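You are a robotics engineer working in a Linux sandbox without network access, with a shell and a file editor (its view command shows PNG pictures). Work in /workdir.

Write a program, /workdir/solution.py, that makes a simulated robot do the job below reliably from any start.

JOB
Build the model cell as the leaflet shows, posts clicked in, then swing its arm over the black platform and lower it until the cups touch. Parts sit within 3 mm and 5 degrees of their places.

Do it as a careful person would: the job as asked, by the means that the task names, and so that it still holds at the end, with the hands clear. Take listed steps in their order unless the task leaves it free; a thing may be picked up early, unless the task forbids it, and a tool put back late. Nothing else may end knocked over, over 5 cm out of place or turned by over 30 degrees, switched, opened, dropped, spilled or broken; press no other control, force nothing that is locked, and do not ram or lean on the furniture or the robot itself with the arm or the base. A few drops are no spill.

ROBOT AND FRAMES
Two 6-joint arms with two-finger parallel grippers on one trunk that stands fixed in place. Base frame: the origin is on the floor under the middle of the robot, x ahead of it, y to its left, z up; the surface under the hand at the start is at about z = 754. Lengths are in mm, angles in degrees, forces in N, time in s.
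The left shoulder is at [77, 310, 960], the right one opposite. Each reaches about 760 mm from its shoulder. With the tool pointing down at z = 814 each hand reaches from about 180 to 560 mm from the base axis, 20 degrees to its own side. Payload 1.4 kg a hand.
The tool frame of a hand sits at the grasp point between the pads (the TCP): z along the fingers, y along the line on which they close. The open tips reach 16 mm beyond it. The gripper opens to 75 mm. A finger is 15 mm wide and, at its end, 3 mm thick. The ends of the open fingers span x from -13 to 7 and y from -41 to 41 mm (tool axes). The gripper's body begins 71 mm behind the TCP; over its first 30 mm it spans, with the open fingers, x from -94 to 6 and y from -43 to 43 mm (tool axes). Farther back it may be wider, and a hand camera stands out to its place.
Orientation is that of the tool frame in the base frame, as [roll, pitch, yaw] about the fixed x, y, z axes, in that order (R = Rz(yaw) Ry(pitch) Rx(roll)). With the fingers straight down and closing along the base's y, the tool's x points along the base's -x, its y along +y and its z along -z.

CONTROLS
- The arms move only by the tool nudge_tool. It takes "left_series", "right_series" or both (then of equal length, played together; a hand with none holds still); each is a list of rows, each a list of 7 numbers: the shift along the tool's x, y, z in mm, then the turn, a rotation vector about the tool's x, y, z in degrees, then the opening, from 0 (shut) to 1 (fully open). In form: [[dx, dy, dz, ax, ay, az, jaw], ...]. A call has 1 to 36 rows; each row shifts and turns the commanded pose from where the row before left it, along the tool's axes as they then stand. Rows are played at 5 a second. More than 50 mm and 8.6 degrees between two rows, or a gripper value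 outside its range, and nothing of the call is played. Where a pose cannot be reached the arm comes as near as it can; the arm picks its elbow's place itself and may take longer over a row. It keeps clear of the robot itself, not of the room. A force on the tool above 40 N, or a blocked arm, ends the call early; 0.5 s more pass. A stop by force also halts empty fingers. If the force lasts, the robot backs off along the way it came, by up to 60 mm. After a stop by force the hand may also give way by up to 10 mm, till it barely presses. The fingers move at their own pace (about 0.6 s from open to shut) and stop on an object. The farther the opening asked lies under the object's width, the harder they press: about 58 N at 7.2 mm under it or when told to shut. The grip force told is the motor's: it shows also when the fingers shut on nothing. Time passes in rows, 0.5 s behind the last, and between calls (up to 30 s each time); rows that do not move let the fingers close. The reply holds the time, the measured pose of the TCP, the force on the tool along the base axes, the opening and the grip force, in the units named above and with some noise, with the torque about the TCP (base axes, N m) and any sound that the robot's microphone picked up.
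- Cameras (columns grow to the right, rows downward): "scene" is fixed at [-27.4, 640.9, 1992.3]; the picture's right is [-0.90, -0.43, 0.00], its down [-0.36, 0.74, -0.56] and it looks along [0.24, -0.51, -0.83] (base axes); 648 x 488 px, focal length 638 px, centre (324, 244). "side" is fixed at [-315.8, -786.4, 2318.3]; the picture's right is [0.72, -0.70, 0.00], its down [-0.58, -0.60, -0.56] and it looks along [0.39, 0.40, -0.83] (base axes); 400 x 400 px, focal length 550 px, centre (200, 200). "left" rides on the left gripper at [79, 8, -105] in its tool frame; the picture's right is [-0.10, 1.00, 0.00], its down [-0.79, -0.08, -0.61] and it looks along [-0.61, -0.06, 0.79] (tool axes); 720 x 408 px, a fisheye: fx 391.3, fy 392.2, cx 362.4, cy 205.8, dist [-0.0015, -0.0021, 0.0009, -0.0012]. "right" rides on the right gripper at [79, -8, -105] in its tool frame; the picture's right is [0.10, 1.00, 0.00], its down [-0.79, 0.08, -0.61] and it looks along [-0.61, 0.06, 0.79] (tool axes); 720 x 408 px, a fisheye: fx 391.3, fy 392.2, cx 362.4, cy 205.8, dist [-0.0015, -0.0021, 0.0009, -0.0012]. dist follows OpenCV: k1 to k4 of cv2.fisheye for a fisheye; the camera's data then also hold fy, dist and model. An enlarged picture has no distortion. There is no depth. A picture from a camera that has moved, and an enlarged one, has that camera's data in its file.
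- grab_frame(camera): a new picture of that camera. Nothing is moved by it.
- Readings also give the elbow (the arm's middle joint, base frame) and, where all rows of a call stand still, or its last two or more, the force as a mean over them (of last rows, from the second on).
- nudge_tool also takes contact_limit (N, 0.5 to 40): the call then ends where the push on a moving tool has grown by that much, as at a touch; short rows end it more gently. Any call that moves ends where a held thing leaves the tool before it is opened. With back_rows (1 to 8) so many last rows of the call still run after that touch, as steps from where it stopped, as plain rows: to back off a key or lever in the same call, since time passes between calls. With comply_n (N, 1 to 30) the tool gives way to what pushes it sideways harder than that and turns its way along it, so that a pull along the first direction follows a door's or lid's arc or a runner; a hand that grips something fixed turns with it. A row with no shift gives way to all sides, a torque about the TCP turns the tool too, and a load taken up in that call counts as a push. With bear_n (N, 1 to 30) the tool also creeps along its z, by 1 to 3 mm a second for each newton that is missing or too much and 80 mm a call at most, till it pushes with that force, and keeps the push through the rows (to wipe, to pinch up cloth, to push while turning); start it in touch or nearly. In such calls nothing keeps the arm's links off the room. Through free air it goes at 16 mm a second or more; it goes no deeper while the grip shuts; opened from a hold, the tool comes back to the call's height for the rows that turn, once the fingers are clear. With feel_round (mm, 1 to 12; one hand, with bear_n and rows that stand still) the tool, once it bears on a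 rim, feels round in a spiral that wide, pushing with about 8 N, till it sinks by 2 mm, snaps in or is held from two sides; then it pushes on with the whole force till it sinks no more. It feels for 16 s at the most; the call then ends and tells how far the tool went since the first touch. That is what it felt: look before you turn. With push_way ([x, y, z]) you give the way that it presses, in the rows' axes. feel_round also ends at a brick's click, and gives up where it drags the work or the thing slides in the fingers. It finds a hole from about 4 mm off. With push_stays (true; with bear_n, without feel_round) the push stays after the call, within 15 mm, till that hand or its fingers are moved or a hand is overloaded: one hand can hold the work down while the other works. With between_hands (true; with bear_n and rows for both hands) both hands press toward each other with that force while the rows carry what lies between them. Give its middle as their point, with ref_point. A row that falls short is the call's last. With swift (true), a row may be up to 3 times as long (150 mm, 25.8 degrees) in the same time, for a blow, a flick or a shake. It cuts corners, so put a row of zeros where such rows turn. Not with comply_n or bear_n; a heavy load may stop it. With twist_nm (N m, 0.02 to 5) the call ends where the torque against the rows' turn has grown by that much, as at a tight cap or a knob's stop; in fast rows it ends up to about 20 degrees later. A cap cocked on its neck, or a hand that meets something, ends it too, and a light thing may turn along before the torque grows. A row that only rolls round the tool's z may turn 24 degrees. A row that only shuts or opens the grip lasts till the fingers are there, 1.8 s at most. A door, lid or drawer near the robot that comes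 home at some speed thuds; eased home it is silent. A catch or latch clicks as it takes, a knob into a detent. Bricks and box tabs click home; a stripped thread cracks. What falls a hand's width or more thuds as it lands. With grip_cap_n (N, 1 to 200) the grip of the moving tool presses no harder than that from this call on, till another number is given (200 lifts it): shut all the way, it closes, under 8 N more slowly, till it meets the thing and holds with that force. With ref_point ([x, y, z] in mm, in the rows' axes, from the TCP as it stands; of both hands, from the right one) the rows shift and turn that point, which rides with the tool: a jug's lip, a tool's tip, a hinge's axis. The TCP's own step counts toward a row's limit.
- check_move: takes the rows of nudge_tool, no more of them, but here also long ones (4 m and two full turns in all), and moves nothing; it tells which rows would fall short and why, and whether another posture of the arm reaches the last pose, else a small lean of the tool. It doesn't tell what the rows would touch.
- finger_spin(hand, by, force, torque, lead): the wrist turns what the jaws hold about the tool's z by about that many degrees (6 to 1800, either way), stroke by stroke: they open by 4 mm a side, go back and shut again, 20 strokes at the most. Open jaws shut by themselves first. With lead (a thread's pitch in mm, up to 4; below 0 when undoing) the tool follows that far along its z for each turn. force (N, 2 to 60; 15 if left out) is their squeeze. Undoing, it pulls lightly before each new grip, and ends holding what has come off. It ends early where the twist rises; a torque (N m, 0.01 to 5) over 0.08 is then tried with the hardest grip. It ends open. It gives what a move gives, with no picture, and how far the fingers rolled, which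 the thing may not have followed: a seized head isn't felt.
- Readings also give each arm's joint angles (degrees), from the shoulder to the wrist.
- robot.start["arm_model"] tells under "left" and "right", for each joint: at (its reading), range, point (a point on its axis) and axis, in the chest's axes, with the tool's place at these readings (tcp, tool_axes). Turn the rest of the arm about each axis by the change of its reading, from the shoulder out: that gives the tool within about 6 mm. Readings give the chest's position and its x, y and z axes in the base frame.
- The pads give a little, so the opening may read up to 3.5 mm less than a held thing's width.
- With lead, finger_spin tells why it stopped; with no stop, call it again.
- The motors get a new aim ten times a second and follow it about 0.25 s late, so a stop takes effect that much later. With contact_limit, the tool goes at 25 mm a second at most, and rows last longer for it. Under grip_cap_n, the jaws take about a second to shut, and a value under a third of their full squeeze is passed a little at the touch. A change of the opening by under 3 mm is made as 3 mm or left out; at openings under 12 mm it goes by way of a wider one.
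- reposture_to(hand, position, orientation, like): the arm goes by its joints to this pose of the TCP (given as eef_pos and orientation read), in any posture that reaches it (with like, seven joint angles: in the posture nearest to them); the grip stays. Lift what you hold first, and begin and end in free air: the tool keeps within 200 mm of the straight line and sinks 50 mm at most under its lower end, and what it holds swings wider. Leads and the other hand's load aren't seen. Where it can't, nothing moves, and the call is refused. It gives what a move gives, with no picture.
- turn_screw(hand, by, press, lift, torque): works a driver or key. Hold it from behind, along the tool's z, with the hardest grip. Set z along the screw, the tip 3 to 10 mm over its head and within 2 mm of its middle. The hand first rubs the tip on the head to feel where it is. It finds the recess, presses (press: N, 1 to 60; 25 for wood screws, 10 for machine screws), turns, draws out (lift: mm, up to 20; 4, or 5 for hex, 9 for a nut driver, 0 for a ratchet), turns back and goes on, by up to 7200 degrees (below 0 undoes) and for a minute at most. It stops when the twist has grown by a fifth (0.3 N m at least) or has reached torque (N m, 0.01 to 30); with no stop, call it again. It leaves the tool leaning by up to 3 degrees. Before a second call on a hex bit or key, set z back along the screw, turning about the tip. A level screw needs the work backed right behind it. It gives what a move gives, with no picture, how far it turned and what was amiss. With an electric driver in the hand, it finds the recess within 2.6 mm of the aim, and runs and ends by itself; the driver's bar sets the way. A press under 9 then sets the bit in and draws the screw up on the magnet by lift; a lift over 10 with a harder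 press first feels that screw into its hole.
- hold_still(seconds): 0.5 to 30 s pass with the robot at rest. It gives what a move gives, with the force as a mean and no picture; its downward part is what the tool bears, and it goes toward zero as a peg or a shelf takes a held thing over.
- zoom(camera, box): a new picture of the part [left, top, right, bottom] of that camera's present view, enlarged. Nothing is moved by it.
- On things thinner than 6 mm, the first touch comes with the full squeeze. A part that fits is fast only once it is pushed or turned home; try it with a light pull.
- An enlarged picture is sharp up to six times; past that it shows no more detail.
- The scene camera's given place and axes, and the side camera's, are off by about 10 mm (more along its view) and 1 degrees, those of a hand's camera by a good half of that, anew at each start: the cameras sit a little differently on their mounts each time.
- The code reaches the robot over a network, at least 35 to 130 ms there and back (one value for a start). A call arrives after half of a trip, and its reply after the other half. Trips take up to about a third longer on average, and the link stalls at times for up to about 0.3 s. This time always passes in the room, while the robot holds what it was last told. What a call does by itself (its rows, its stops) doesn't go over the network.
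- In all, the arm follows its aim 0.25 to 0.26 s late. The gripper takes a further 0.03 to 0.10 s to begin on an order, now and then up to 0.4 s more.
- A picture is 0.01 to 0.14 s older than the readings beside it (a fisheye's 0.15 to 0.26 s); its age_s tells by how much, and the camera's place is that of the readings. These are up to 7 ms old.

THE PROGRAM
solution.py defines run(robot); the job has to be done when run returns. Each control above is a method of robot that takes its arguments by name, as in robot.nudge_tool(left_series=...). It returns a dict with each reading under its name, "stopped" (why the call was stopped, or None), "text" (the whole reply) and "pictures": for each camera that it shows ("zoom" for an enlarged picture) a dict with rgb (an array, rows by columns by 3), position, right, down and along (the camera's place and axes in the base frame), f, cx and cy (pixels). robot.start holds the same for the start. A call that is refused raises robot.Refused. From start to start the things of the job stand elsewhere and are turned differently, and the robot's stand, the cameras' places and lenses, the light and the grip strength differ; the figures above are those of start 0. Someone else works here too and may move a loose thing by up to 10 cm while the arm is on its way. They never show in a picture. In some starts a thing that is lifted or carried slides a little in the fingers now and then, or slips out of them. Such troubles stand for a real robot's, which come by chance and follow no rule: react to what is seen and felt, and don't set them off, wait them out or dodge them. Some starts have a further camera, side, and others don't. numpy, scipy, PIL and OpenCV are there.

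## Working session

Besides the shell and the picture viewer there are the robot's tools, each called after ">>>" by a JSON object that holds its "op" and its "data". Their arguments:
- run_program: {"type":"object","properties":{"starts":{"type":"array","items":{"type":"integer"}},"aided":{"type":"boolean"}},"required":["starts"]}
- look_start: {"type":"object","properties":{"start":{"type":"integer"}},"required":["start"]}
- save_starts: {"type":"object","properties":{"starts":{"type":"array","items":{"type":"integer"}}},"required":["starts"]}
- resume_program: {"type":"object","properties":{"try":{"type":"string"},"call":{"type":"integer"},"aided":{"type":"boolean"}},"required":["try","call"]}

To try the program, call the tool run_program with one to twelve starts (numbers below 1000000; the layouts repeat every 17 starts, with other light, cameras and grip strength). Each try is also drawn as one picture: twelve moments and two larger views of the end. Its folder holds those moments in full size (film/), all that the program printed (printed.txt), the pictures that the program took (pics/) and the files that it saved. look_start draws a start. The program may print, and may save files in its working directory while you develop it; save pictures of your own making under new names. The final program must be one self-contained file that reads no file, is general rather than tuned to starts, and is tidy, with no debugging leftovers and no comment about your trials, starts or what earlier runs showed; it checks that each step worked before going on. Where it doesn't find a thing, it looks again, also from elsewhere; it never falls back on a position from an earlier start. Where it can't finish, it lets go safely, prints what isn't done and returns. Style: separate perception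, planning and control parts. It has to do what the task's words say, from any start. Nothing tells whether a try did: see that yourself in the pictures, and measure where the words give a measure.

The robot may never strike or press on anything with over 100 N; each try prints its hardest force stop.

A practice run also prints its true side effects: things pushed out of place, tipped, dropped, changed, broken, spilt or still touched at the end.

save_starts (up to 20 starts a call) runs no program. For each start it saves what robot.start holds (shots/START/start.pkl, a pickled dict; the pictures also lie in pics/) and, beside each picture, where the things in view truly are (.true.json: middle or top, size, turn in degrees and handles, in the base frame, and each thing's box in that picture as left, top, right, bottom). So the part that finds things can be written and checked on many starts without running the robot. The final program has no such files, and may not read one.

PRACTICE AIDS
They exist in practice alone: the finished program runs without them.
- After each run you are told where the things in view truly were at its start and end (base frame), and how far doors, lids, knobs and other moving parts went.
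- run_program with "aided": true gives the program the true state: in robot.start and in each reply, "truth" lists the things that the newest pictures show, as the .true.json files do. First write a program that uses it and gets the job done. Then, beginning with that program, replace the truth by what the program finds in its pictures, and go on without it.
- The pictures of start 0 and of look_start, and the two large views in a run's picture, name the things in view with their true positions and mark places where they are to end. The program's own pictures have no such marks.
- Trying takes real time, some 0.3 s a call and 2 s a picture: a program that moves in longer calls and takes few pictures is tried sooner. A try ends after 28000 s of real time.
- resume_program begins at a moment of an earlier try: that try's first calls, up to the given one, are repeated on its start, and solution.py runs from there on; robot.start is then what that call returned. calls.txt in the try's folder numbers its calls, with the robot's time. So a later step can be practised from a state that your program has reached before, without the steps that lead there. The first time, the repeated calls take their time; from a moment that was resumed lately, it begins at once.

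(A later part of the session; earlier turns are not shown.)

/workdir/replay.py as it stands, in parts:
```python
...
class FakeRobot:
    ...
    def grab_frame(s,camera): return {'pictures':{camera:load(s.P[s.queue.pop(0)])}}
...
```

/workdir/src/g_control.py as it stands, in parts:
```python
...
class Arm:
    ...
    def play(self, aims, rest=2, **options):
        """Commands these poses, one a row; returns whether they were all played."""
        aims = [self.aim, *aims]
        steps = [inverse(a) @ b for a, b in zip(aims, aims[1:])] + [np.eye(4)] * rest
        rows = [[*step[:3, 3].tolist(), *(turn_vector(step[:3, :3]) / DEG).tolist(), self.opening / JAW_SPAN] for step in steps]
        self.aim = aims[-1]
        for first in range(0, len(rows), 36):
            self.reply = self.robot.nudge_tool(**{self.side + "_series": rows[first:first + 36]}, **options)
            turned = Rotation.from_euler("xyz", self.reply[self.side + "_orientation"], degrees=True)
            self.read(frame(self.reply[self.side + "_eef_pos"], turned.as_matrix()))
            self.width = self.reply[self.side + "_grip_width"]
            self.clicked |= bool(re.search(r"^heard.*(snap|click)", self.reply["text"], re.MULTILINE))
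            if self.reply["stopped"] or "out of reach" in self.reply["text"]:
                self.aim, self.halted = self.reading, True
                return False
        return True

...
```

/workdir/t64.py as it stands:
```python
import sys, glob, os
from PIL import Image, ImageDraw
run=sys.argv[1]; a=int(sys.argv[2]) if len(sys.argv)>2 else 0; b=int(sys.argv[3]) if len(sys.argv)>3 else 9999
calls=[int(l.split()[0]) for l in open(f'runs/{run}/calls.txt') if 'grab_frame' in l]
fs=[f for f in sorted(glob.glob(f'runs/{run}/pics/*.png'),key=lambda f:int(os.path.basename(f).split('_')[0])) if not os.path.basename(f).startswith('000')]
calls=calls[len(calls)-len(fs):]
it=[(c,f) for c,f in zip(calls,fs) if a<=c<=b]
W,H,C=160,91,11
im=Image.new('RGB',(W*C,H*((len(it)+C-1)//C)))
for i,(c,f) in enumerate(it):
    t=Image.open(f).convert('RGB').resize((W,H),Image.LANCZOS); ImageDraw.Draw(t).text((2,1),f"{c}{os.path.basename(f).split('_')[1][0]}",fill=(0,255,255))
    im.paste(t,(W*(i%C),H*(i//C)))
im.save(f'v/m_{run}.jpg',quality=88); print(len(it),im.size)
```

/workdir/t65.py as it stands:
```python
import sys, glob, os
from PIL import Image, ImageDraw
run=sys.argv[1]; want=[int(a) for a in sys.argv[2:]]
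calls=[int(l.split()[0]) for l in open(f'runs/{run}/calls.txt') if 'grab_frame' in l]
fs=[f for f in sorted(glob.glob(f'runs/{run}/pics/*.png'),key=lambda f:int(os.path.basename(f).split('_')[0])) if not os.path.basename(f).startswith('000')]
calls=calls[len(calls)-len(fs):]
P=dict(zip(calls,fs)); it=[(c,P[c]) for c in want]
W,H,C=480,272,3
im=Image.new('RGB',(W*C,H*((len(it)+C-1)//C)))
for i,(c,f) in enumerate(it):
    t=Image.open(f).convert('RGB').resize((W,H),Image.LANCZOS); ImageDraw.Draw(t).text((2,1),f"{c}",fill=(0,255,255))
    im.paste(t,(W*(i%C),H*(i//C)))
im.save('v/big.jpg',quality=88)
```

>>> {"op": "run_program", "data": {"starts": [146,147,148,149,150,151,152,153,170,187]}}

```text
start 146: the program ran to its end; ended at 483 s after 251 calls; force stops 0; side effects: none; picture: runs/054_start146/film.png
truly, at the start (base frame, mm): model platform middle [311.0, -483.0, 749.0], turned -175.0 degrees; model cheese middle [374.0, 119.0, 755.0], turned -38.0 degrees; model cheese middle [279.0, 183.0, 755.0], turned -173.0 degrees; model cheese middle [225.0, 62.0, 755.0], turned -52.0 degrees; magazine post middle [490.0, 218.0, 808.0], turned -90.0 degrees; magazine post middle [490.0, 170.0, 808.0], turned -90.0 degrees; magazine post middle [490.0, 122.0, 808.0], turned -90.0 degrees; model arm middle [458.0, -146.0, 907.0], turned to 35.0 degrees (shut -6.0, open 40.0); model arm turret middle [446.0, -115.0, 803.0], turned to 70.0 degrees (shut -25.0, open 85.0)
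truly, at the end (base frame, mm): model platform middle [353.0, -243.0, 763.0], turned -128.0 degrees; model cheese middle [370.0, -5.0, 769.0], turned 82.0 degrees; model cheese middle [369.0, -5.0, 829.0], turned -144.0 degrees; model cheese middle [371.0, -4.0, 799.0], turned 23.0 degrees; magazine post middle [353.0, -34.0, 809.0], turned -16.0 degrees; magazine post middle [353.0, 24.0, 809.0], turned -75.0 degrees; magazine post middle [403.0, -5.0, 809.0], turned -150.0 degrees; model arm middle [400.0, -183.0, 884.0], turned to -0.1 degrees (shut -6.0, open 40.0)
truly, parts that move: model arm turns from -6 (shut) to 40 (open) degrees: 35 at the start, -0.1 to 35.6 on the way, -0.1 at the end; model arm turret turns from -25 (shut) to 85 (open) degrees: 70 at the start, -0.5 to 70.3 on the way, 0.6 at the end
The cell is built and its arm is lowered.

start 147: the program ran to its end; ended at 442 s after 243 calls; force stops 0; side effects: none; picture: runs/054_start147/film.png
truly, at the start (base frame, mm): model platform middle [382.0, -317.0, 749.0], turned 34.0 degrees; model cheese middle [290.0, 33.0, 755.0], turned 9.0 degrees; model cheese middle [399.0, 359.0, 755.0], turned 103.0 degrees; model cheese middle [644.0, 280.0, 755.0], turned -180.0 degrees; magazine post middle [540.0, 318.0, 808.0], turned -90.0 degrees; magazine post middle [540.0, 270.0, 808.0], turned -90.0 degrees; magazine post middle [540.0, 222.0, 808.0], turned -90.0 degrees; model arm middle [508.0, -46.0, 907.0], turned to 35.0 degrees (shut -6.0, open 40.0); model arm turret middle [496.0, -15.0, 803.0], turned to 70.0 degrees (shut -25.0, open 85.0)
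truly, at the end (base frame, mm): model platform middle [403.0, -143.0, 763.0], turned 52.0 degrees; model cheese middle [420.0, 94.0, 769.0], turned 129.0 degrees; model cheese middle [419.0, 95.0, 799.0], turned 163.0 degrees; model cheese middle [421.0, 95.0, 829.0], turned -150.0 degrees; magazine post middle [403.0, 66.0, 809.0], turned -30.0 degrees; magazine post middle [403.0, 124.0, 809.0], turned -90.0 degrees; magazine post middle [453.0, 95.0, 809.0], turned -165.0 degrees; model arm middle [449.0, -83.0, 884.0], turned to -0.1 degrees (shut -6.0, open 40.0)
truly, parts that move: model arm turns from -6 (shut) to 40 (open) degrees: 35 at the start, -0.1 to 35 on the way, -0.1 at the end; model arm turret turns from -25 (shut) to 85 (open) degrees: 70 at the start, -0.8 to 70.8 on the way, -0.6 at the end
The cell is built and its arm is lowered.

start 148: the program ran to its end; ended at 493 s after 258 calls; force stops 0; side effects: none; picture: runs/054_start148/film.png
truly, at the start (base frame, mm): model platform middle [382.0, -379.0, 749.0], turned 140.0 degrees; model cheese middle [416.0, 373.0, 755.0], turned 146.0 degrees; model cheese middle [313.0, 172.0, 755.0], turned -111.0 degrees; model cheese middle [500.0, 42.0, 755.0], turned -46.0 degrees; magazine post middle [440.0, 268.0, 808.0], turned -90.0 degrees; magazine post middle [440.0, 220.0, 808.0], turned -90.0 degrees; magazine post middle [440.0, 172.0, 808.0], turned -90.0 degrees; model arm middle [408.0, -96.0, 907.0], turned to 35.0 degrees (shut -6.0, open 40.0); model arm turret middle [396.0, -65.0, 803.0], turned to 70.0 degrees (shut -25.0, open 85.0); model cell leaflet middle [691.0, -90.0, 873.0], turned -79.0 degrees
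truly, at the end (base frame, mm): model platform middle [303.0, -193.0, 763.0], turned 52.0 degrees; model cheese middle [319.0, 46.0, 829.0], turned 101.0 degrees; model cheese middle [321.0, 44.0, 769.0], turned 9.0 degrees; model cheese middle [320.0, 45.0, 799.0], turned -46.0 degrees; magazine post middle [303.0, 16.0, 809.0], turned -30.0 degrees; magazine post middle [303.0, 74.0, 809.0], turned -89.0 degrees; magazine post middle [353.0, 45.0, 809.0], turned -164.0 degrees; model arm middle [349.0, -133.0, 884.0], turned to -0.1 degrees (shut -6.0, open 40.0)
truly, parts that move: model arm turns from -6 (shut) to 40 (open) degrees: 35 at the start, -0.1 to 35.6 on the way, -0.1 at the end; model arm turret turns from -25 (shut) to 85 (open) degrees: 70 at the start, -0.6 to 70 on the way, -0.3 at the end
The cell is built and its arm is lowered.

start 149: the program ran to its end; ended at 512 s after 248 calls; force stops 0; side effects: none; picture: runs/054_start149/film.png
truly, at the start (base frame, mm): model platform middle [399.0, -516.0, 749.0], turned -145.0 degrees; model cheese middle [316.0, 80.0, 755.0], turned -88.0 degrees; model cheese middle [350.0, 269.0, 755.0], turned -104.0 degrees; model cheese middle [561.0, 119.0, 755.0], turned 98.0 degrees; magazine post middle [440.0, 168.0, 808.0], turned -90.0 degrees; magazine post middle [440.0, 120.0, 808.0], turned -90.0 degrees; magazine post middle [440.0, 72.0, 808.0], turned -90.0 degrees; model arm middle [408.0, -196.0, 907.0], turned to 35.0 degrees (shut -6.0, open 40.0); model arm turret middle [396.0, -165.0, 803.0], turned to 70.0 degrees (shut -25.0, open 85.0); model cell leaflet middle [646.0, -274.0, 873.0], turned -76.0 degrees
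truly, at the end (base frame, mm): model platform middle [303.0, -293.0, 763.0], turned -128.0 degrees; model cheese middle [319.0, -54.0, 769.0], turned -88.0 degrees; model cheese middle [319.0, -56.0, 829.0], turned -104.0 degrees; model cheese middle [320.0, -56.0, 799.0], turned 67.0 degrees; magazine post middle [303.0, -84.0, 809.0], turned -31.0 degrees; magazine post middle [303.0, -26.0, 809.0], turned -89.0 degrees; magazine post middle [353.0, -55.0, 809.0], turned -164.0 degrees; model arm middle [349.0, -233.0, 884.0], turned to -0.1 degrees (shut -6.0, open 40.0); model arm turret middle [404.0, -173.0, 803.0], turned to -0.6 degrees (shut -25.0, open 85.0)
truly, parts that move: model arm turns from -6 (shut) to 40 (open) degrees: 35 at the start, -0.1 to 35.4 on the way, -0.1 at the end; model arm turret turns from -25 (shut) to 85 (open) degrees: 70 at the start, -1 to 70 on the way, -0.6 at the end
The cell is built and its arm is lowered.

start 150: the program ran to its end; ended at 465 s after 253 calls; force stops 0; side effects: none; picture: runs/054_start150/film.png
truly, at the start (base frame, mm): model platform middle [337.0, -279.0, 749.0], turned -87.0 degrees; model cheese middle [242.0, 196.0, 755.0], turned -30.0 degrees; model cheese middle [587.0, 427.0, 755.0], turned -63.0 degrees; model cheese middle [357.0, 411.0, 755.0], turned -123.0 degrees; magazine post middle [490.0, 368.0, 808.0], turned -90.0 degrees; magazine post middle [490.0, 320.0, 808.0], turned -90.0 degrees; magazine post middle [490.0, 272.0, 808.0], turned -90.0 degrees; model arm middle [458.0, 4.0, 907.0], turned to 35.0 degrees (shut -6.0, open 40.0); model arm turret middle [446.0, 35.0, 803.0], turned to 70.0 degrees (shut -25.0, open 85.0); model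 cell leaflet middle [689.0, 82.0, 873.0], turned -80.0 degrees
truly, at the end (base frame, mm): model platform middle [353.0, -94.0, 763.0], turned 53.0 degrees; model cheese middle [371.0, 145.0, 769.0], turned 90.0 degrees; model cheese middle [371.0, 144.0, 829.0], turned -93.0 degrees; model cheese middle [370.0, 146.0, 799.0], turned -168.0 degrees; magazine post middle [353.0, 116.0, 809.0], turned -44.0 degrees; magazine post middle [353.0, 174.0, 809.0], turned -73.0 degrees; magazine post middle [403.0, 145.0, 809.0], turned -121.0 degrees
truly, parts that move: model arm turns from -6 (shut) to 40 (open) degrees: 35 at the start, -0.1 to 35.3 on the way, -0.1 at the end; model arm turret turns from -25 (shut) to 85 (open) degrees: 70 at the start, -0.1 to 70 on the way, 0.3 at the end
The cell is built and its arm is lowered.

start 151: the program ran to its end; ended at 512 s after 251 calls; force stops 0; side effects: none; picture: runs/054_start151/film.png
truly, at the start (base frame, mm): model platform middle [446.0, -501.0, 749.0], turned -117.0 degrees; model cheese middle [254.0, 132.0, 755.0], turned -120.0 degrees; model cheese middle [553.0, 41.0, 755.0], turned -155.0 degrees; model cheese middle [439.0, 308.0, 755.0], turned 79.0 degrees; magazine post middle [490.0, 168.0, 808.0], turned -90.0 degrees; magazine post middle [490.0, 120.0, 808.0], turned -90.0 degrees; magazine post middle [490.0, 72.0, 808.0], turned -90.0 degrees; model arm middle [458.0, -196.0, 907.0], turned to 35.0 degrees (shut -6.0, open 40.0); model arm turret middle [446.0, -165.0, 803.0], turned to 70.0 degrees (shut -25.0, open 85.0); model cell leaflet middle [702.0, -102.0, 873.0], turned -90.0 degrees
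truly, at the end (base frame, mm): model platform middle [353.0, -293.0, 763.0], turned -128.0 degrees; model cheese middle [369.0, -56.0, 799.0], turned -59.0 degrees; model cheese middle [370.0, -55.0, 769.0], turned 145.0 degrees; model cheese middle [369.0, -54.0, 829.0], turned 34.0 degrees; magazine post middle [353.0, -84.0, 809.0], turned -46.0 degrees; magazine post middle [353.0, -26.0, 809.0], turned -89.0 degrees; magazine post middle [403.0, -55.0, 809.0], turned -105.0 degrees; model arm middle [401.0, -234.0, 884.0], turned to -0.1 degrees (shut -6.0, open 40.0); model arm turret middle [454.0, -172.0, 803.0], turned to 1.0 degrees (shut -25.0, open 85.0)
truly, parts that move: model arm turns from -6 (shut) to 40 (open) degrees: 35 at the start, -0.1 to 36.7 on the way, -0.1 at the end; model arm turret turns from -25 (shut) to 85 (open) degrees: 70 at the start, 0 to 70.1 on the way, 1 at the end
The cell is built and its arm is lowered.

start 152: the program ran to its end; ended at 492 s after 242 calls; force stops 0; side effects: none; picture: runs/054_start152/film.png
truly, at the start (base frame, mm): model platform middle [376.0, -492.0, 749.0], turned 175.0 degrees; model cheese middle [493.0, 288.0, 755.0], turned 66.0 degrees; model cheese middle [307.0, 121.0, 755.0], turned -44.0 degrees; model cheese middle [310.0, 236.0, 755.0], turned -130.0 degrees; magazine post middle [490.0, 168.0, 808.0], turned -90.0 degrees; magazine post middle [490.0, 120.0, 808.0], turned -90.0 degrees; magazine post middle [490.0, 72.0, 808.0], turned -90.0 degrees; model arm middle [458.0, -196.0, 907.0], turned to 35.0 degrees (shut -6.0, open 40.0); model arm turret middle [446.0, -165.0, 803.0], turned to 70.0 degrees (shut -25.0, open 85.0); model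 cell leaflet middle [660.0, -219.0, 873.0], turned -102.0 degrees
truly, at the end (base frame, mm): model platform middle [353.0, -293.0, 763.0], turned -128.0 degrees; model cheese middle [370.0, -55.0, 829.0], turned 66.0 degrees; model cheese middle [370.0, -55.0, 769.0], turned -29.0 degrees; model cheese middle [369.0, -55.0, 799.0], turned -100.0 degrees; magazine post middle [353.0, -84.0, 809.0], turned -16.0 degrees; magazine post middle [353.0, -26.0, 809.0], turned -75.0 degrees; magazine post middle [403.0, -55.0, 809.0], turned -87.0 degrees; model arm middle [400.0, -233.0, 884.0], turned to -0.1 degrees (shut -6.0, open 40.0); model arm turret middle [454.0, -172.0, 803.0], turned to 0.2 degrees (shut -25.0, open 85.0)
truly, parts that move: model arm turns from -6 (shut) to 40 (open) degrees: 35 at the start, -0.1 to 35.5 on the way, -0.1 at the end; model arm turret turns from -25 (shut) to 85 (open) degrees: 70 at the start, -0.4 to 70 on the way, 0.2 at the end
The cell is built and its arm is lowered.

start 153: the program ran to its end; ended at 613 s after 269 calls; force stops 0; side effects: none; picture: runs/054_start153/film.png
truly, at the start (base frame, mm): model platform middle [381.0, -465.0, 749.0], turned -178.0 degrees; model cheese middle [195.0, -236.0, 755.0], turned -136.0 degrees; model cheese middle [277.0, 269.0, 755.0], turned 27.0 degrees; model cheese middle [344.0, 83.0, 755.0], turned 153.0 degrees; magazine post middle [440.0, 168.0, 808.0], turned -90.0 degrees; magazine post middle [440.0, 120.0, 808.0], turned -90.0 degrees; magazine post middle [440.0, 72.0, 808.0], turned -90.0 degrees; model arm middle [408.0, -196.0, 907.0], turned to 35.0 degrees (shut -6.0, open 40.0); model arm turret middle [396.0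, -165.0, 803.0], turned to 70.0 degrees (shut -25.0, open 85.0)
truly, at the end (base frame, mm): model platform middle [302.0, -293.0, 763.0], turned -128.0 degrees; model cheese middle [319.0, -54.0, 799.0], turned -46.0 degrees; model cheese middle [320.0, -55.0, 829.0], turned 1.0 degrees; model cheese middle [320.0, -55.0, 769.0], turned 123.0 degrees; magazine post middle [303.0, -84.0, 809.0], turned -32.0 degrees; magazine post middle [303.0, -26.0, 809.0], turned -75.0 degrees; magazine post middle [353.0, -55.0, 809.0], turned -149.0 degrees; model arm middle [349.0, -233.0, 884.0], turned to -0.1 degrees (shut -6.0, open 40.0); model arm turret middle [404.0, -173.0, 803.0], turned to -0.2 degrees (shut -25.0, open 85.0)
truly, parts that move: model arm turns from -6 (shut) to 40 (open) degrees: 35 at the start, -0.1 to 35.4 on the way, -0.1 at the end; model arm turret turns from -25 (shut) to 85 (open) degrees: 70 at the start, -0.7 to 70.3 on the way, -0.2 at the end
The cell is built and its arm is lowered.

start 170: the program ran to its end; ended at 534 s after 247 calls; force stops 0; side effects: none; picture: runs/054_start170/film.png
truly, at the start (base frame, mm): model platform middle [381.0, -465.0, 749.0], turned -178.0 degrees; model cheese middle [195.0, -236.0, 755.0], turned -136.0 degrees; model cheese middle [277.0, 269.0, 755.0], turned 27.0 degrees; model cheese middle [344.0, 83.0, 755.0], turned 153.0 degrees; magazine post middle [440.0, 168.0, 808.0], turned -90.0 degrees; magazine post middle [440.0, 120.0, 808.0], turned -90.0 degrees; magazine post middle [440.0, 72.0, 808.0], turned -90.0 degrees; model arm middle [408.0, -196.0, 907.0], turned to 35.0 degrees (shut -6.0, open 40.0); model arm turret middle [396.0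, -165.0, 803.0], turned to 70.0 degrees (shut -25.0, open 85.0)
truly, at the end (base frame, mm): model platform middle [303.0, -293.0, 763.0], turned -128.0 degrees; model cheese middle [320.0, -56.0, 799.0], turned -46.0 degrees; model cheese middle [320.0, -55.0, 829.0], turned 102.0 degrees; model cheese middle [320.0, -55.0, 769.0], turned 138.0 degrees; magazine post middle [303.0, -84.0, 809.0], turned -31.0 degrees; magazine post middle [303.0, -26.0, 809.0], turned -75.0 degrees; magazine post middle [353.0, -55.0, 809.0], turned -165.0 degrees; model arm middle [349.0, -233.0, 884.0], turned to -0.1 degrees (shut -6.0, open 40.0); model arm turret middle [404.0, -173.0, 803.0], turned to -0.7 degrees (shut -25.0, open 85.0)
truly, parts that move: model arm turns from -6 (shut) to 40 (open) degrees: 35 at the start, -0.1 to 35.3 on the way, -0.1 at the end; model arm turret turns from -25 (shut) to 85 (open) degrees: 70 at the start, -1 to 70.2 on the way, -0.7 at the end
The cell is built and its arm is lowered.

start 187: the program ran to its end; ended at 1317 s after 613 calls; force stops 0; side effects: cell cheese on the floor; picture: runs/054_start187/film.png
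truly, at the start (base frame, mm): model platform middle [381.0, -465.0, 749.0], turned -178.0 degrees; model cheese middle [195.0, -236.0, 755.0], turned -136.0 degrees; model cheese middle [277.0, 269.0, 755.0], turned 27.0 degrees; model cheese middle [344.0, 83.0, 755.0], turned 153.0 degrees; magazine post middle [440.0, 168.0, 808.0], turned -90.0 degrees; magazine post middle [440.0, 120.0, 808.0], turned -90.0 degrees; magazine post middle [440.0, 72.0, 808.0], turned -90.0 degrees; model arm middle [408.0, -196.0, 907.0], turned to 35.0 degrees (shut -6.0, open 40.0); model arm turret middle [396.0, -165.0, 803.0], turned to 70.0 degrees (shut -25.0, open 85.0); model cell leaflet middle [707.0, -275.0, 873.0], turned -93.0 degrees
truly, at the end (base frame, mm): model platform middle [381.0, -465.0, 749.0], turned -178.0 degrees; model cheese middle [-127.0, -603.0, 26.0], turned 14.0 degrees; model cheese middle [319.0, -55.0, 769.0], turned 147.0 degrees; model cheese middle [320.0, -55.0, 799.0], turned 167.0 degrees; magazine post middle [440.0, 168.0, 808.0], turned -90.0 degrees; magazine post middle [440.0, 120.0, 808.0], turned -90.0 degrees; magazine post middle [440.0, 72.0, 808.0], turned -90.0 degrees; model arm middle [408.0, -196.0, 907.0], turned to 35.0 degrees (shut -6.0, open 40.0); model arm turret middle [396.0, -165.0, 803.0], turned to 70.0 degrees (shut -25.0, open 85.0)
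truly, parts that move: model arm turns from -6 (shut) to 40 (open) degrees: 35 at the start, 35 to 35 on the way, 35 at the end; model arm turret turns from -25 (shut) to 85 (open) degrees: 70 at the start, 70 to 70 on the way, 70 at the end
Stopped: no cheese is to be seen
Not done: stack the cheeses, click the posts in, centre the stack, seat the platform, swing the arm, lower the arm
```

```bash
cd /workdir; python3 t64.py 054_start187 22 130; sed -n 64,96p runs/054_start187/calls.txt | tr '\n' ';' | sed 's/nudge_tool/n/g; s/grab_frame/G/g'
```

```text
33 (1760, 273)
64 184.7 s n;65 186.9 s n;66 201.8 s n;67 201.9 s G;68 204.1 s n;69 204.1 s G;70 206.5 s n;71 208.0 s n;72 209.6 s n;73 211.1 s n;74 213.0 s n;75 213.1 s G;76 217.6 s n;77 220.8 s n;78 220.8 s G;79 226.3 s n;80 226.3 s G;81 229.7 s n;82 229.8 s G;83 233.5 s n;84 233.6 s G;85 241.2 s n;86 241.2 s G;87 241.3 s G;88 253.3 s n;89 253.4 s G;90 255.6 s n;91 255.6 s G;92 257.9 s n;93 259.5 s n;94 260.9 s n;95 263.1 s n;96 266.3 s n;
```

View /workdir/v/m_054_start187.jpg

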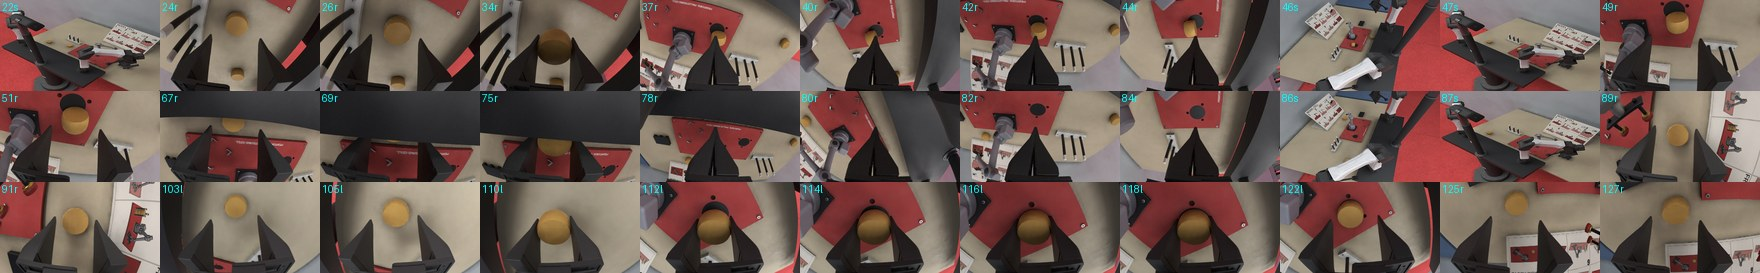

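```bash
cd /workdir && python3 t65.py 054_start187 34 37 49 51 67 69 75 78 86 89 91 125; sed -n 32,66p runs/054_start187/calls.txt | tr '\n' ';' | sed 's/nudge_tool/n/g; s/grab_frame/G/g'
```

```text
32 84.9 s n;33 87.0 s n;34 87.1 s G;35 90.1 s n;36 93.1 s n;37 93.1 s G;38 96.2 s n;39 97.5 s n;40 97.6 s G;41 101.0 s n;42 101.1 s G;43 104.8 s n;44 104.8 s G;45 112.5 s n;46 112.6 s G;47 112.7 s G;48 149.0 s n;49 149.1 s G;50 151.7 s n;51 151.7 s G;52 154.0 s n;53 155.6 s n;54 157.1 s n;55 158.7 s n;56 160.1 s n;57 162.1 s n;58 176.3 s n;59 177.7 s n;60 179.6 s n;61 181.2 s n;62 182.8 s n;63 183.7 s n;64 184.7 s n;65 186.9 s n;66 201.8 s n;
```

View /workdir/v/big.jpg

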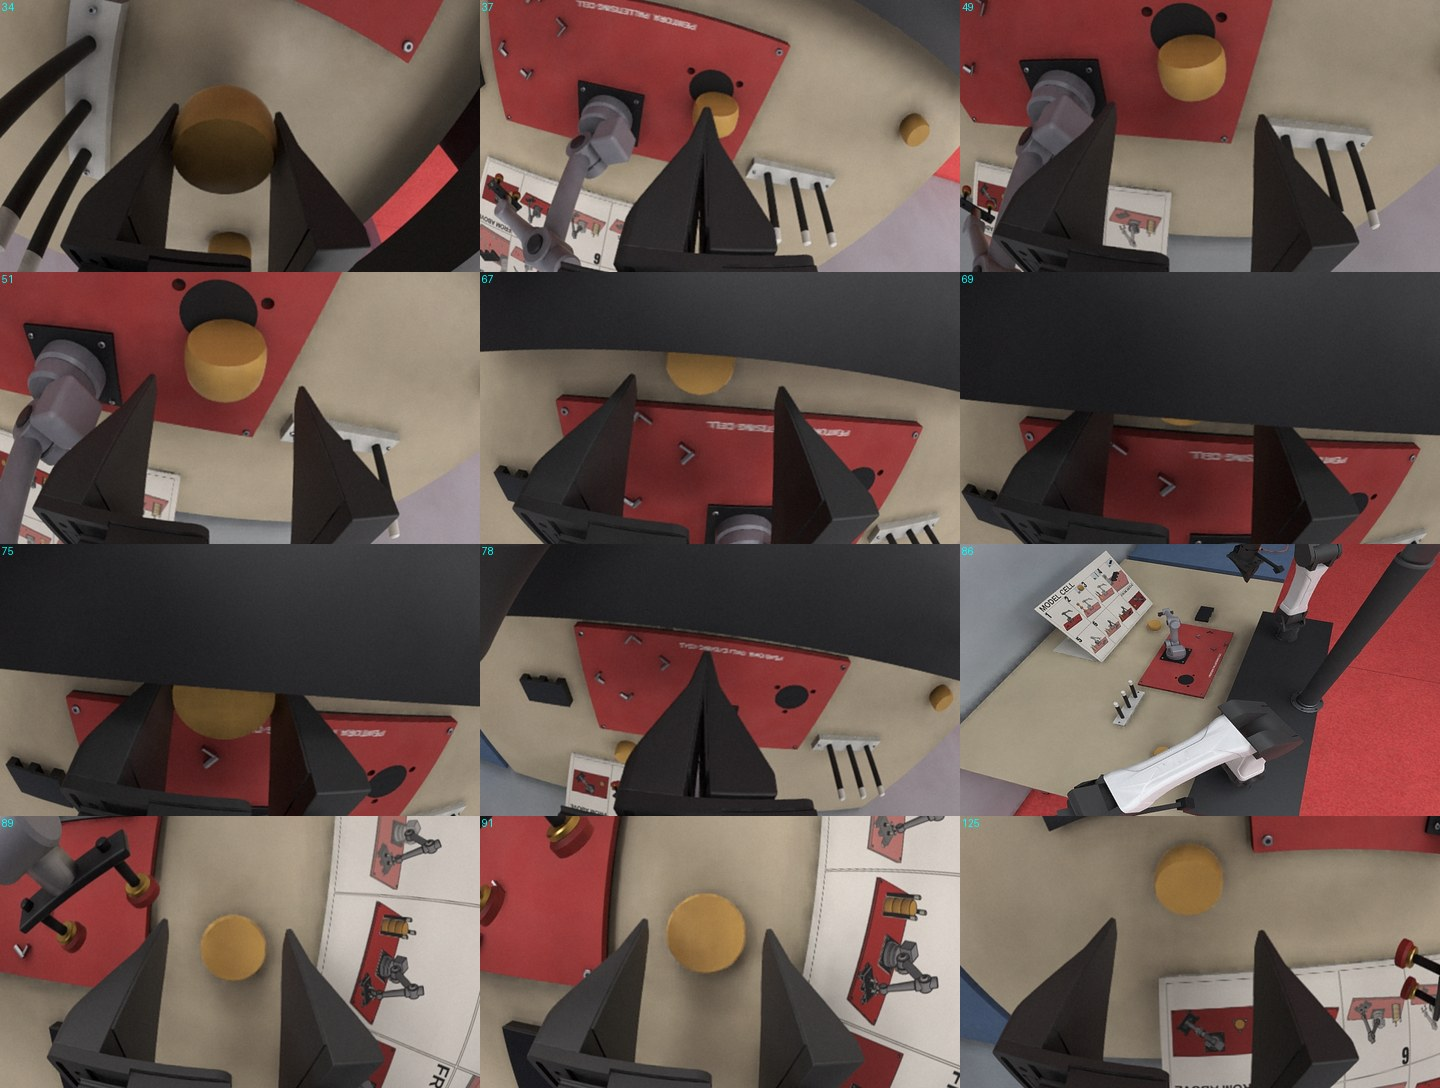

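```bash
cd /workdir && cat > solution.py <<'P'
def run(robot):
    print(robot.start["text"][:900])
    for _ in range(2):
        r = robot.grab_frame(camera="side")
        print([(t["name"][6:], t["centre"]) for t in r.get("truth", []) if "cheese" in t["name"]])
P
```

```text
(no output)
```

>>> {"op": "resume_program", "data": {"try": "054_start187", "call": 76, "aided": true}}

```text
start 187: the program ran to its end; ended at 218 s after 2 calls; force stops 0; side effects: cell cheese on the floor; picture: runs/055_start187/film.png
truly, at the start (base frame, mm): model platform middle [381.0, -465.0, 749.0], turned -178.0 degrees; model cheese middle [195.0, -236.0, 755.0], turned -136.0 degrees; model cheese middle [277.0, 269.0, 755.0], turned 27.0 degrees; model cheese middle [344.0, 83.0, 755.0], turned 153.0 degrees; magazine post middle [440.0, 168.0, 808.0], turned -90.0 degrees; magazine post middle [440.0, 120.0, 808.0], turned -90.0 degrees; magazine post middle [440.0, 72.0, 808.0], turned -90.0 degrees; model arm middle [408.0, -196.0, 907.0], turned to 35.0 degrees (shut -6.0, open 40.0); model arm turret middle [396.0, -165.0, 803.0], turned to 70.0 degrees (shut -25.0, open 85.0); model cell leaflet middle [707.0, -275.0, 873.0], turned -93.0 degrees
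truly, at the end (base frame, mm): model platform middle [381.0, -465.0, 749.0], turned -178.0 degrees; model cheese middle [7.0, -305.0, 43.0], turned -17.0 degrees; model cheese middle [277.0, 269.0, 755.0], turned 27.0 degrees; model cheese middle [532.0, -324.0, 755.0], turned 92.0 degrees; magazine post middle [440.0, 168.0, 808.0], turned -90.0 degrees; magazine post middle [440.0, 120.0, 808.0], turned -90.0 degrees; magazine post middle [440.0, 72.0, 808.0], turned -90.0 degrees; model arm turret middle [396.0, -165.0, 803.0], turned to 70.0 degrees (shut -25.0, open 85.0); model arm middle [408.0, -196.0, 907.0], turned to 35.0 degrees (shut -6.0, open 40.0)
truly, parts that move: model arm turns from -6 (shut) to 40 (open) degrees: 35 at the start, 35 to 35 on the way, 35 at the end; model arm turret turns from -25 (shut) to 85 (open) degrees: 70 at the start, 70 to 70 on the way, 70 at the end
time_s: 217.6
left_eef_pos: [243.1, 489.8, 961.3]
left_orientation: [178.5, 7.3, -146.3]
left_force: [0.3, -0.6, -0.9]
left_moment: [0.03, -0.01, 0.03]
left_grip_width: 75.0
left_grip_force: 0.1
left_joint angles: [-44.2, 0.8, 0.0, 107.2, 64.6, 90.1, -10.4]
left_elbow: [77.0, 317.2, 1224.2]
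right_eef_pos: [223.3, -190.8, 838.5]
right_orientation: [-175.4, 4.2, -134.2]
right_force: [0.7, -1.0, -1.7]
right_moment: [0.06, 0.03, 0.05]
right_grip_width: 0.0
right_grip_force: 43.0
right_joint angles: [38.8, -1.8, 0.0, 140.1, 37.0, 94.0, -7.0]
right_elbow: [69.0, -293.1, 1223.9]
right joints allow a turn about the tool's z of: [130.0, -120.0]
chest position: [-0.0, -0.2, 960.0]
chest axes: [[1.0, 0.0, 0.0], [0.0, 1.0, 0.0], [0.0, 0.0, 1.0]]
stopped in row 9 (right hand): the held thing left the tool; the commanded pose is now the measured one
[('cheese', [39.0, -290.0, 397.0]), ('cheese', [277.0, 269.0, 755.0]), ('cheese', [532.0, -324.0, 755.0])]
[('cheese', [16.0, -301.0, 152.0]), ('cheese', [277.0, 269.0, 755.0]), ('cheese', [532.0, -324.0, 755.0])]
```

```bash
cd /workdir && cp /tmp/final_053.py solution.py && cmp solution.py runs/054_start187/solution.py && cmp solution.py runs/053_start133/solution.py && echo same
for s in 146 147 148 149 150 151 152 153 170; do python3 t64.py 054_start$s 22 >/dev/null; done
python3 - <<'P'
from PIL import Image
for name,ss in (('a',(146,147,148)),('b',(149,150,151)),('c',(152,153,170))):
    ims=[Image.open(f'v/m_054_start{s}.jpg') for s in ss]
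    im=Image.new('RGB',(ims[0].width,sum(i.height+12 for i in ims)),'white'); y=0
    for i in ims: im.paste(i,(0,y)); y+=i.height+12
    im.resize((int(im.width*.8),int(im.height*.8)),Image.LANCZOS).save(f'v/all_{name}.jpg',quality=88)
P
```

```text
same
```

View /workdir/v/all_a.jpg

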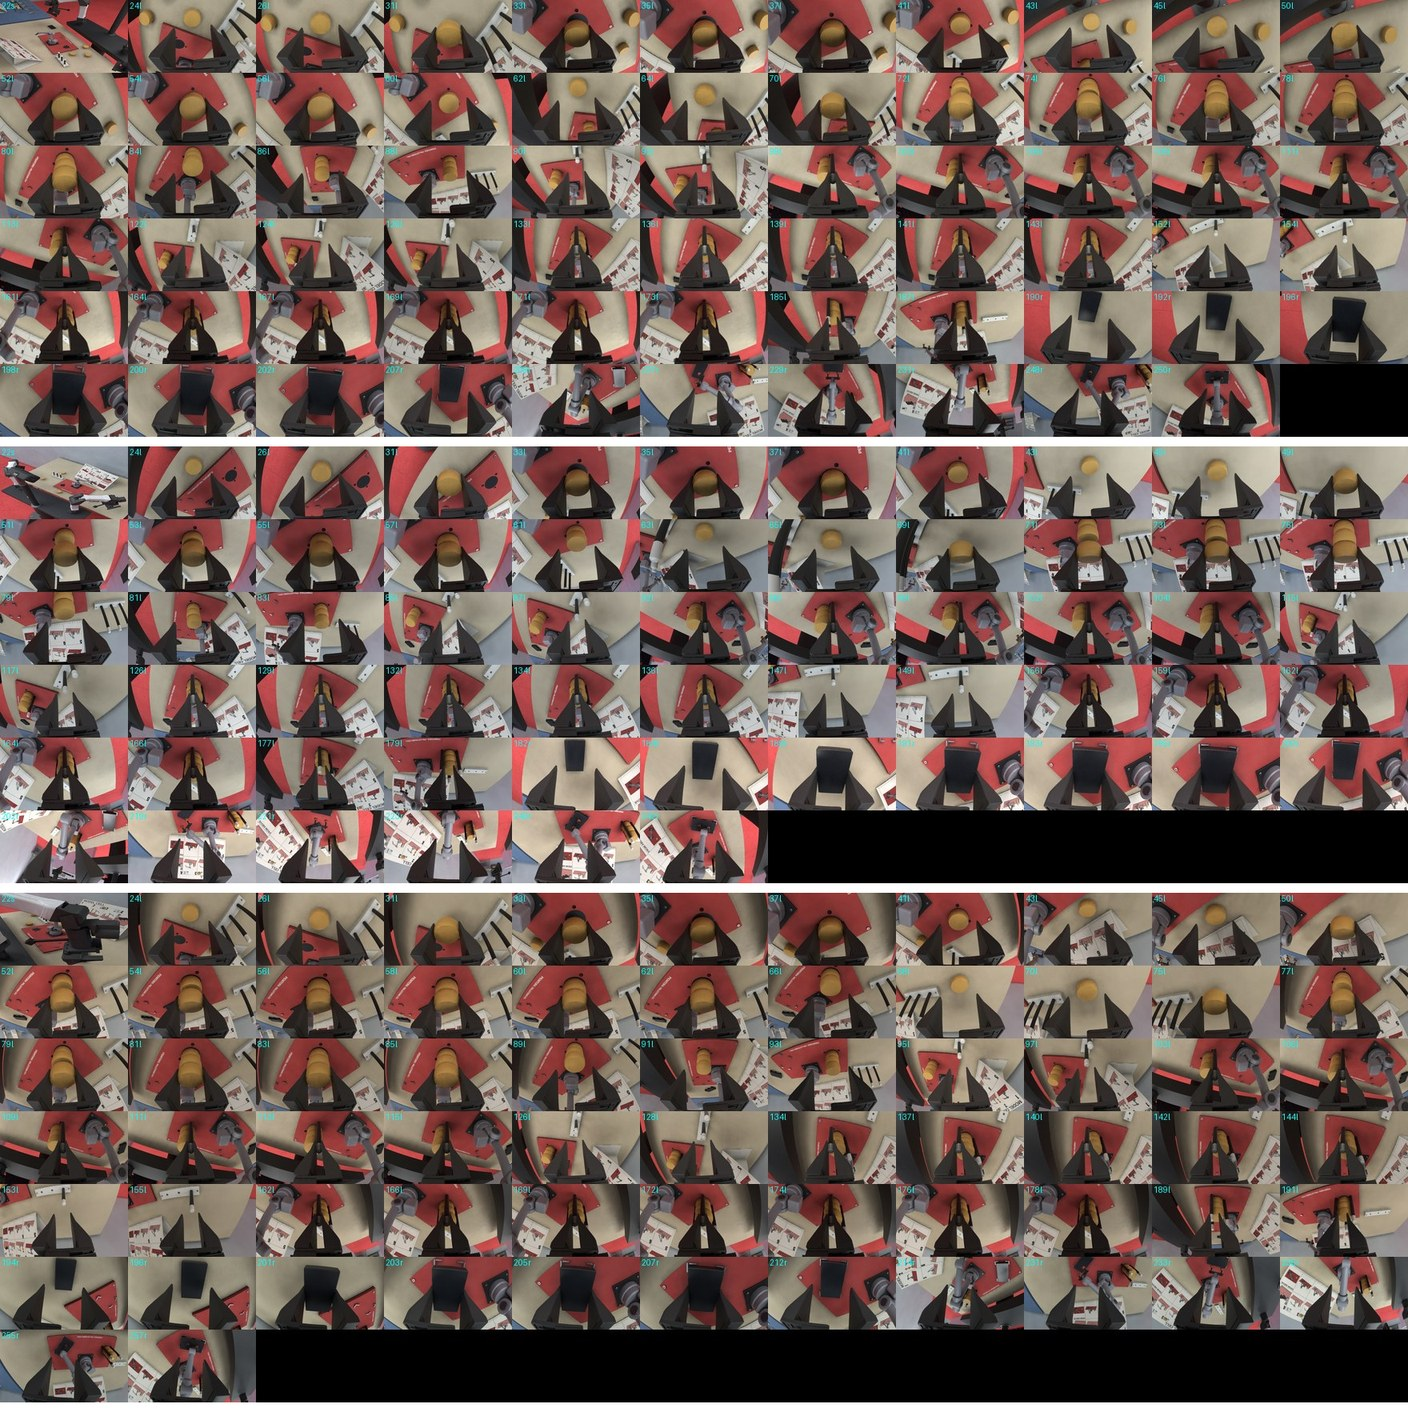

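View /workdir/v/all_b.jpg

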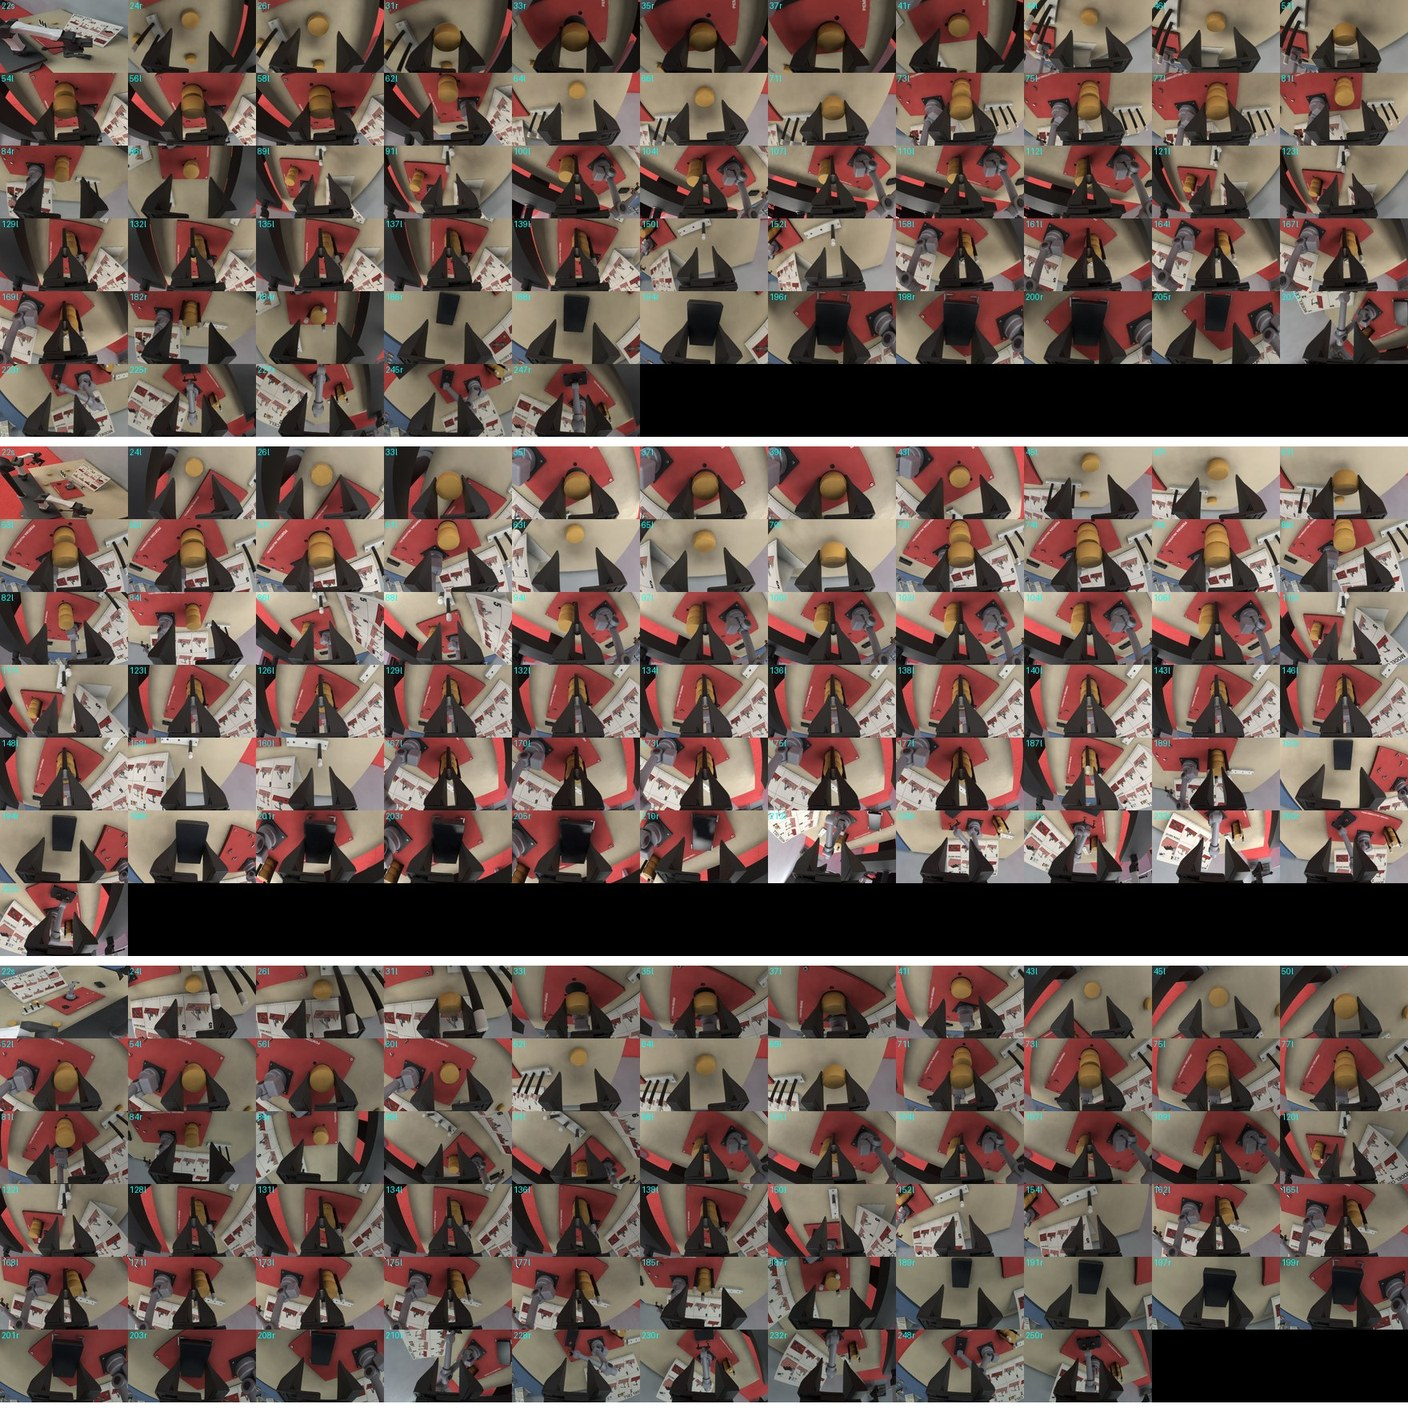

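View /workdir/v/all_c.jpg

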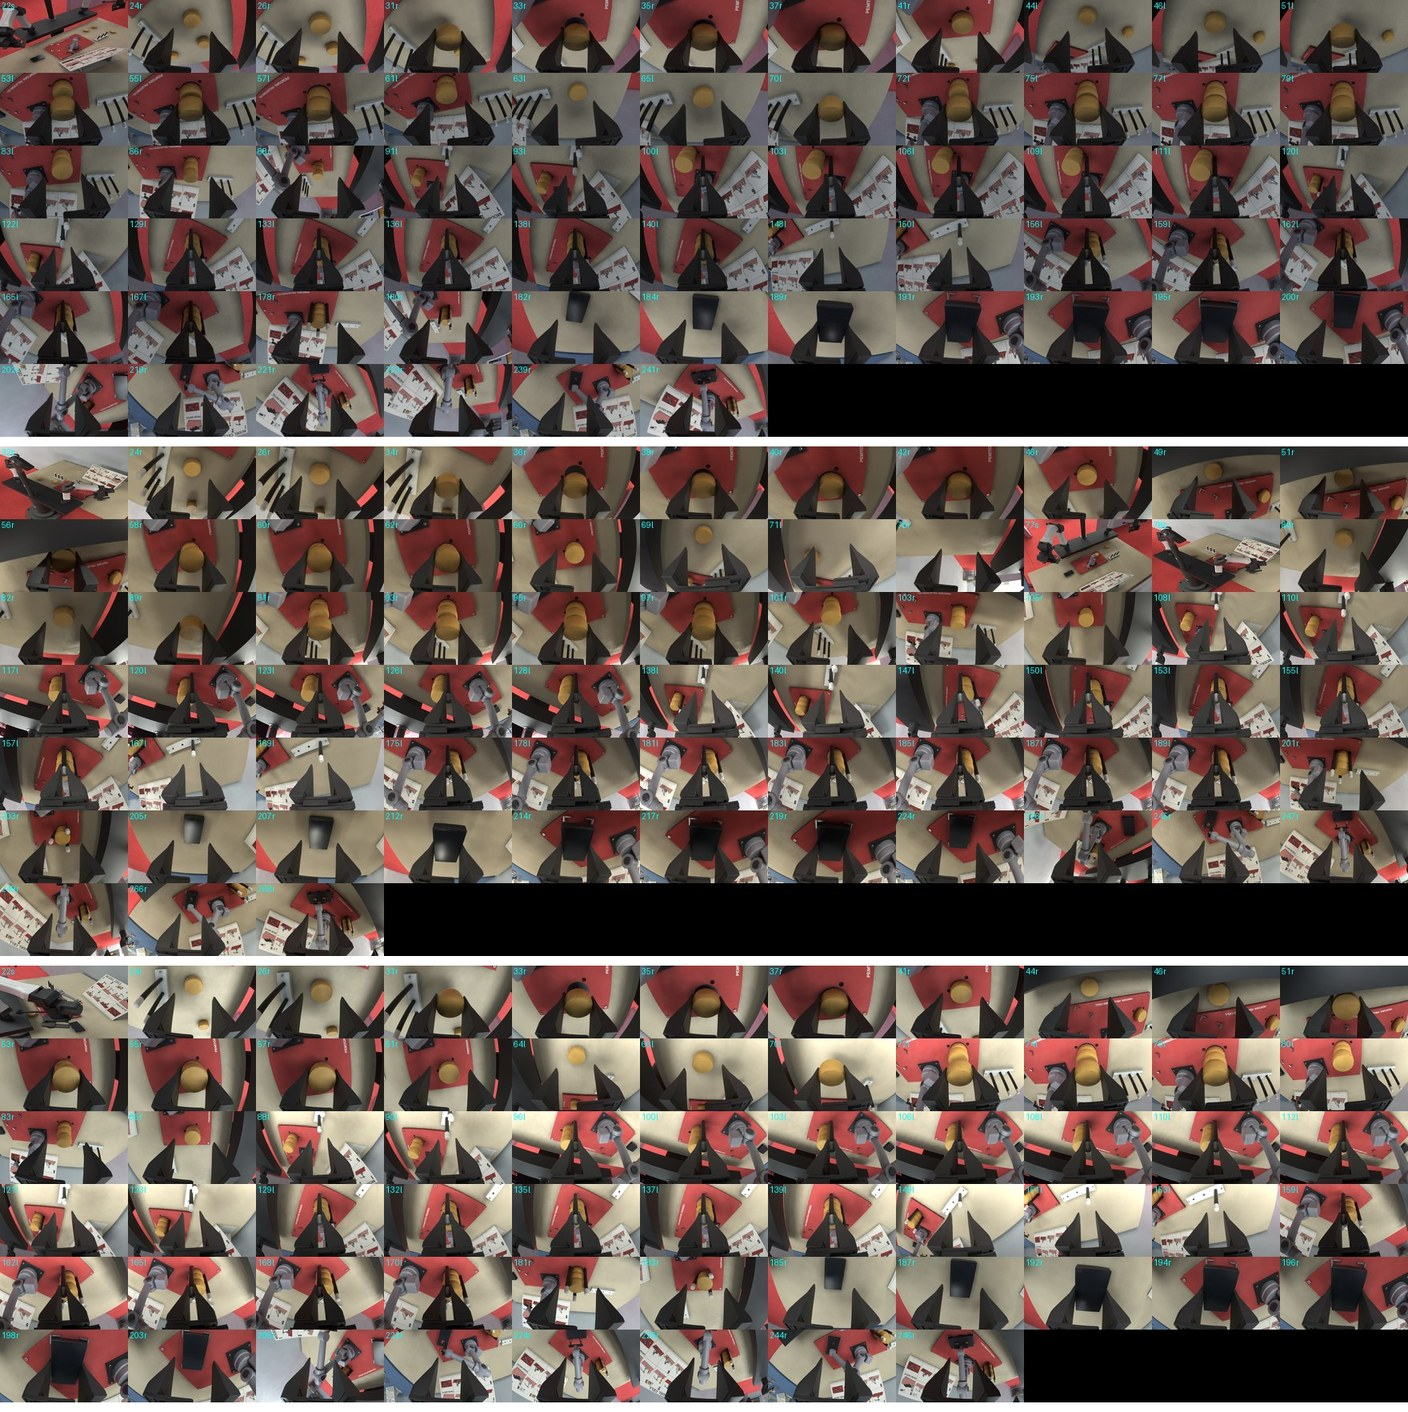

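```bash
cd /workdir && cmp solution.py runs/054_start170/solution.py && python3 -m py_compile solution.py && grep -c "_log\|open(" solution.py; wc -l solution.py
```

```text
0
2451 solution.py
```

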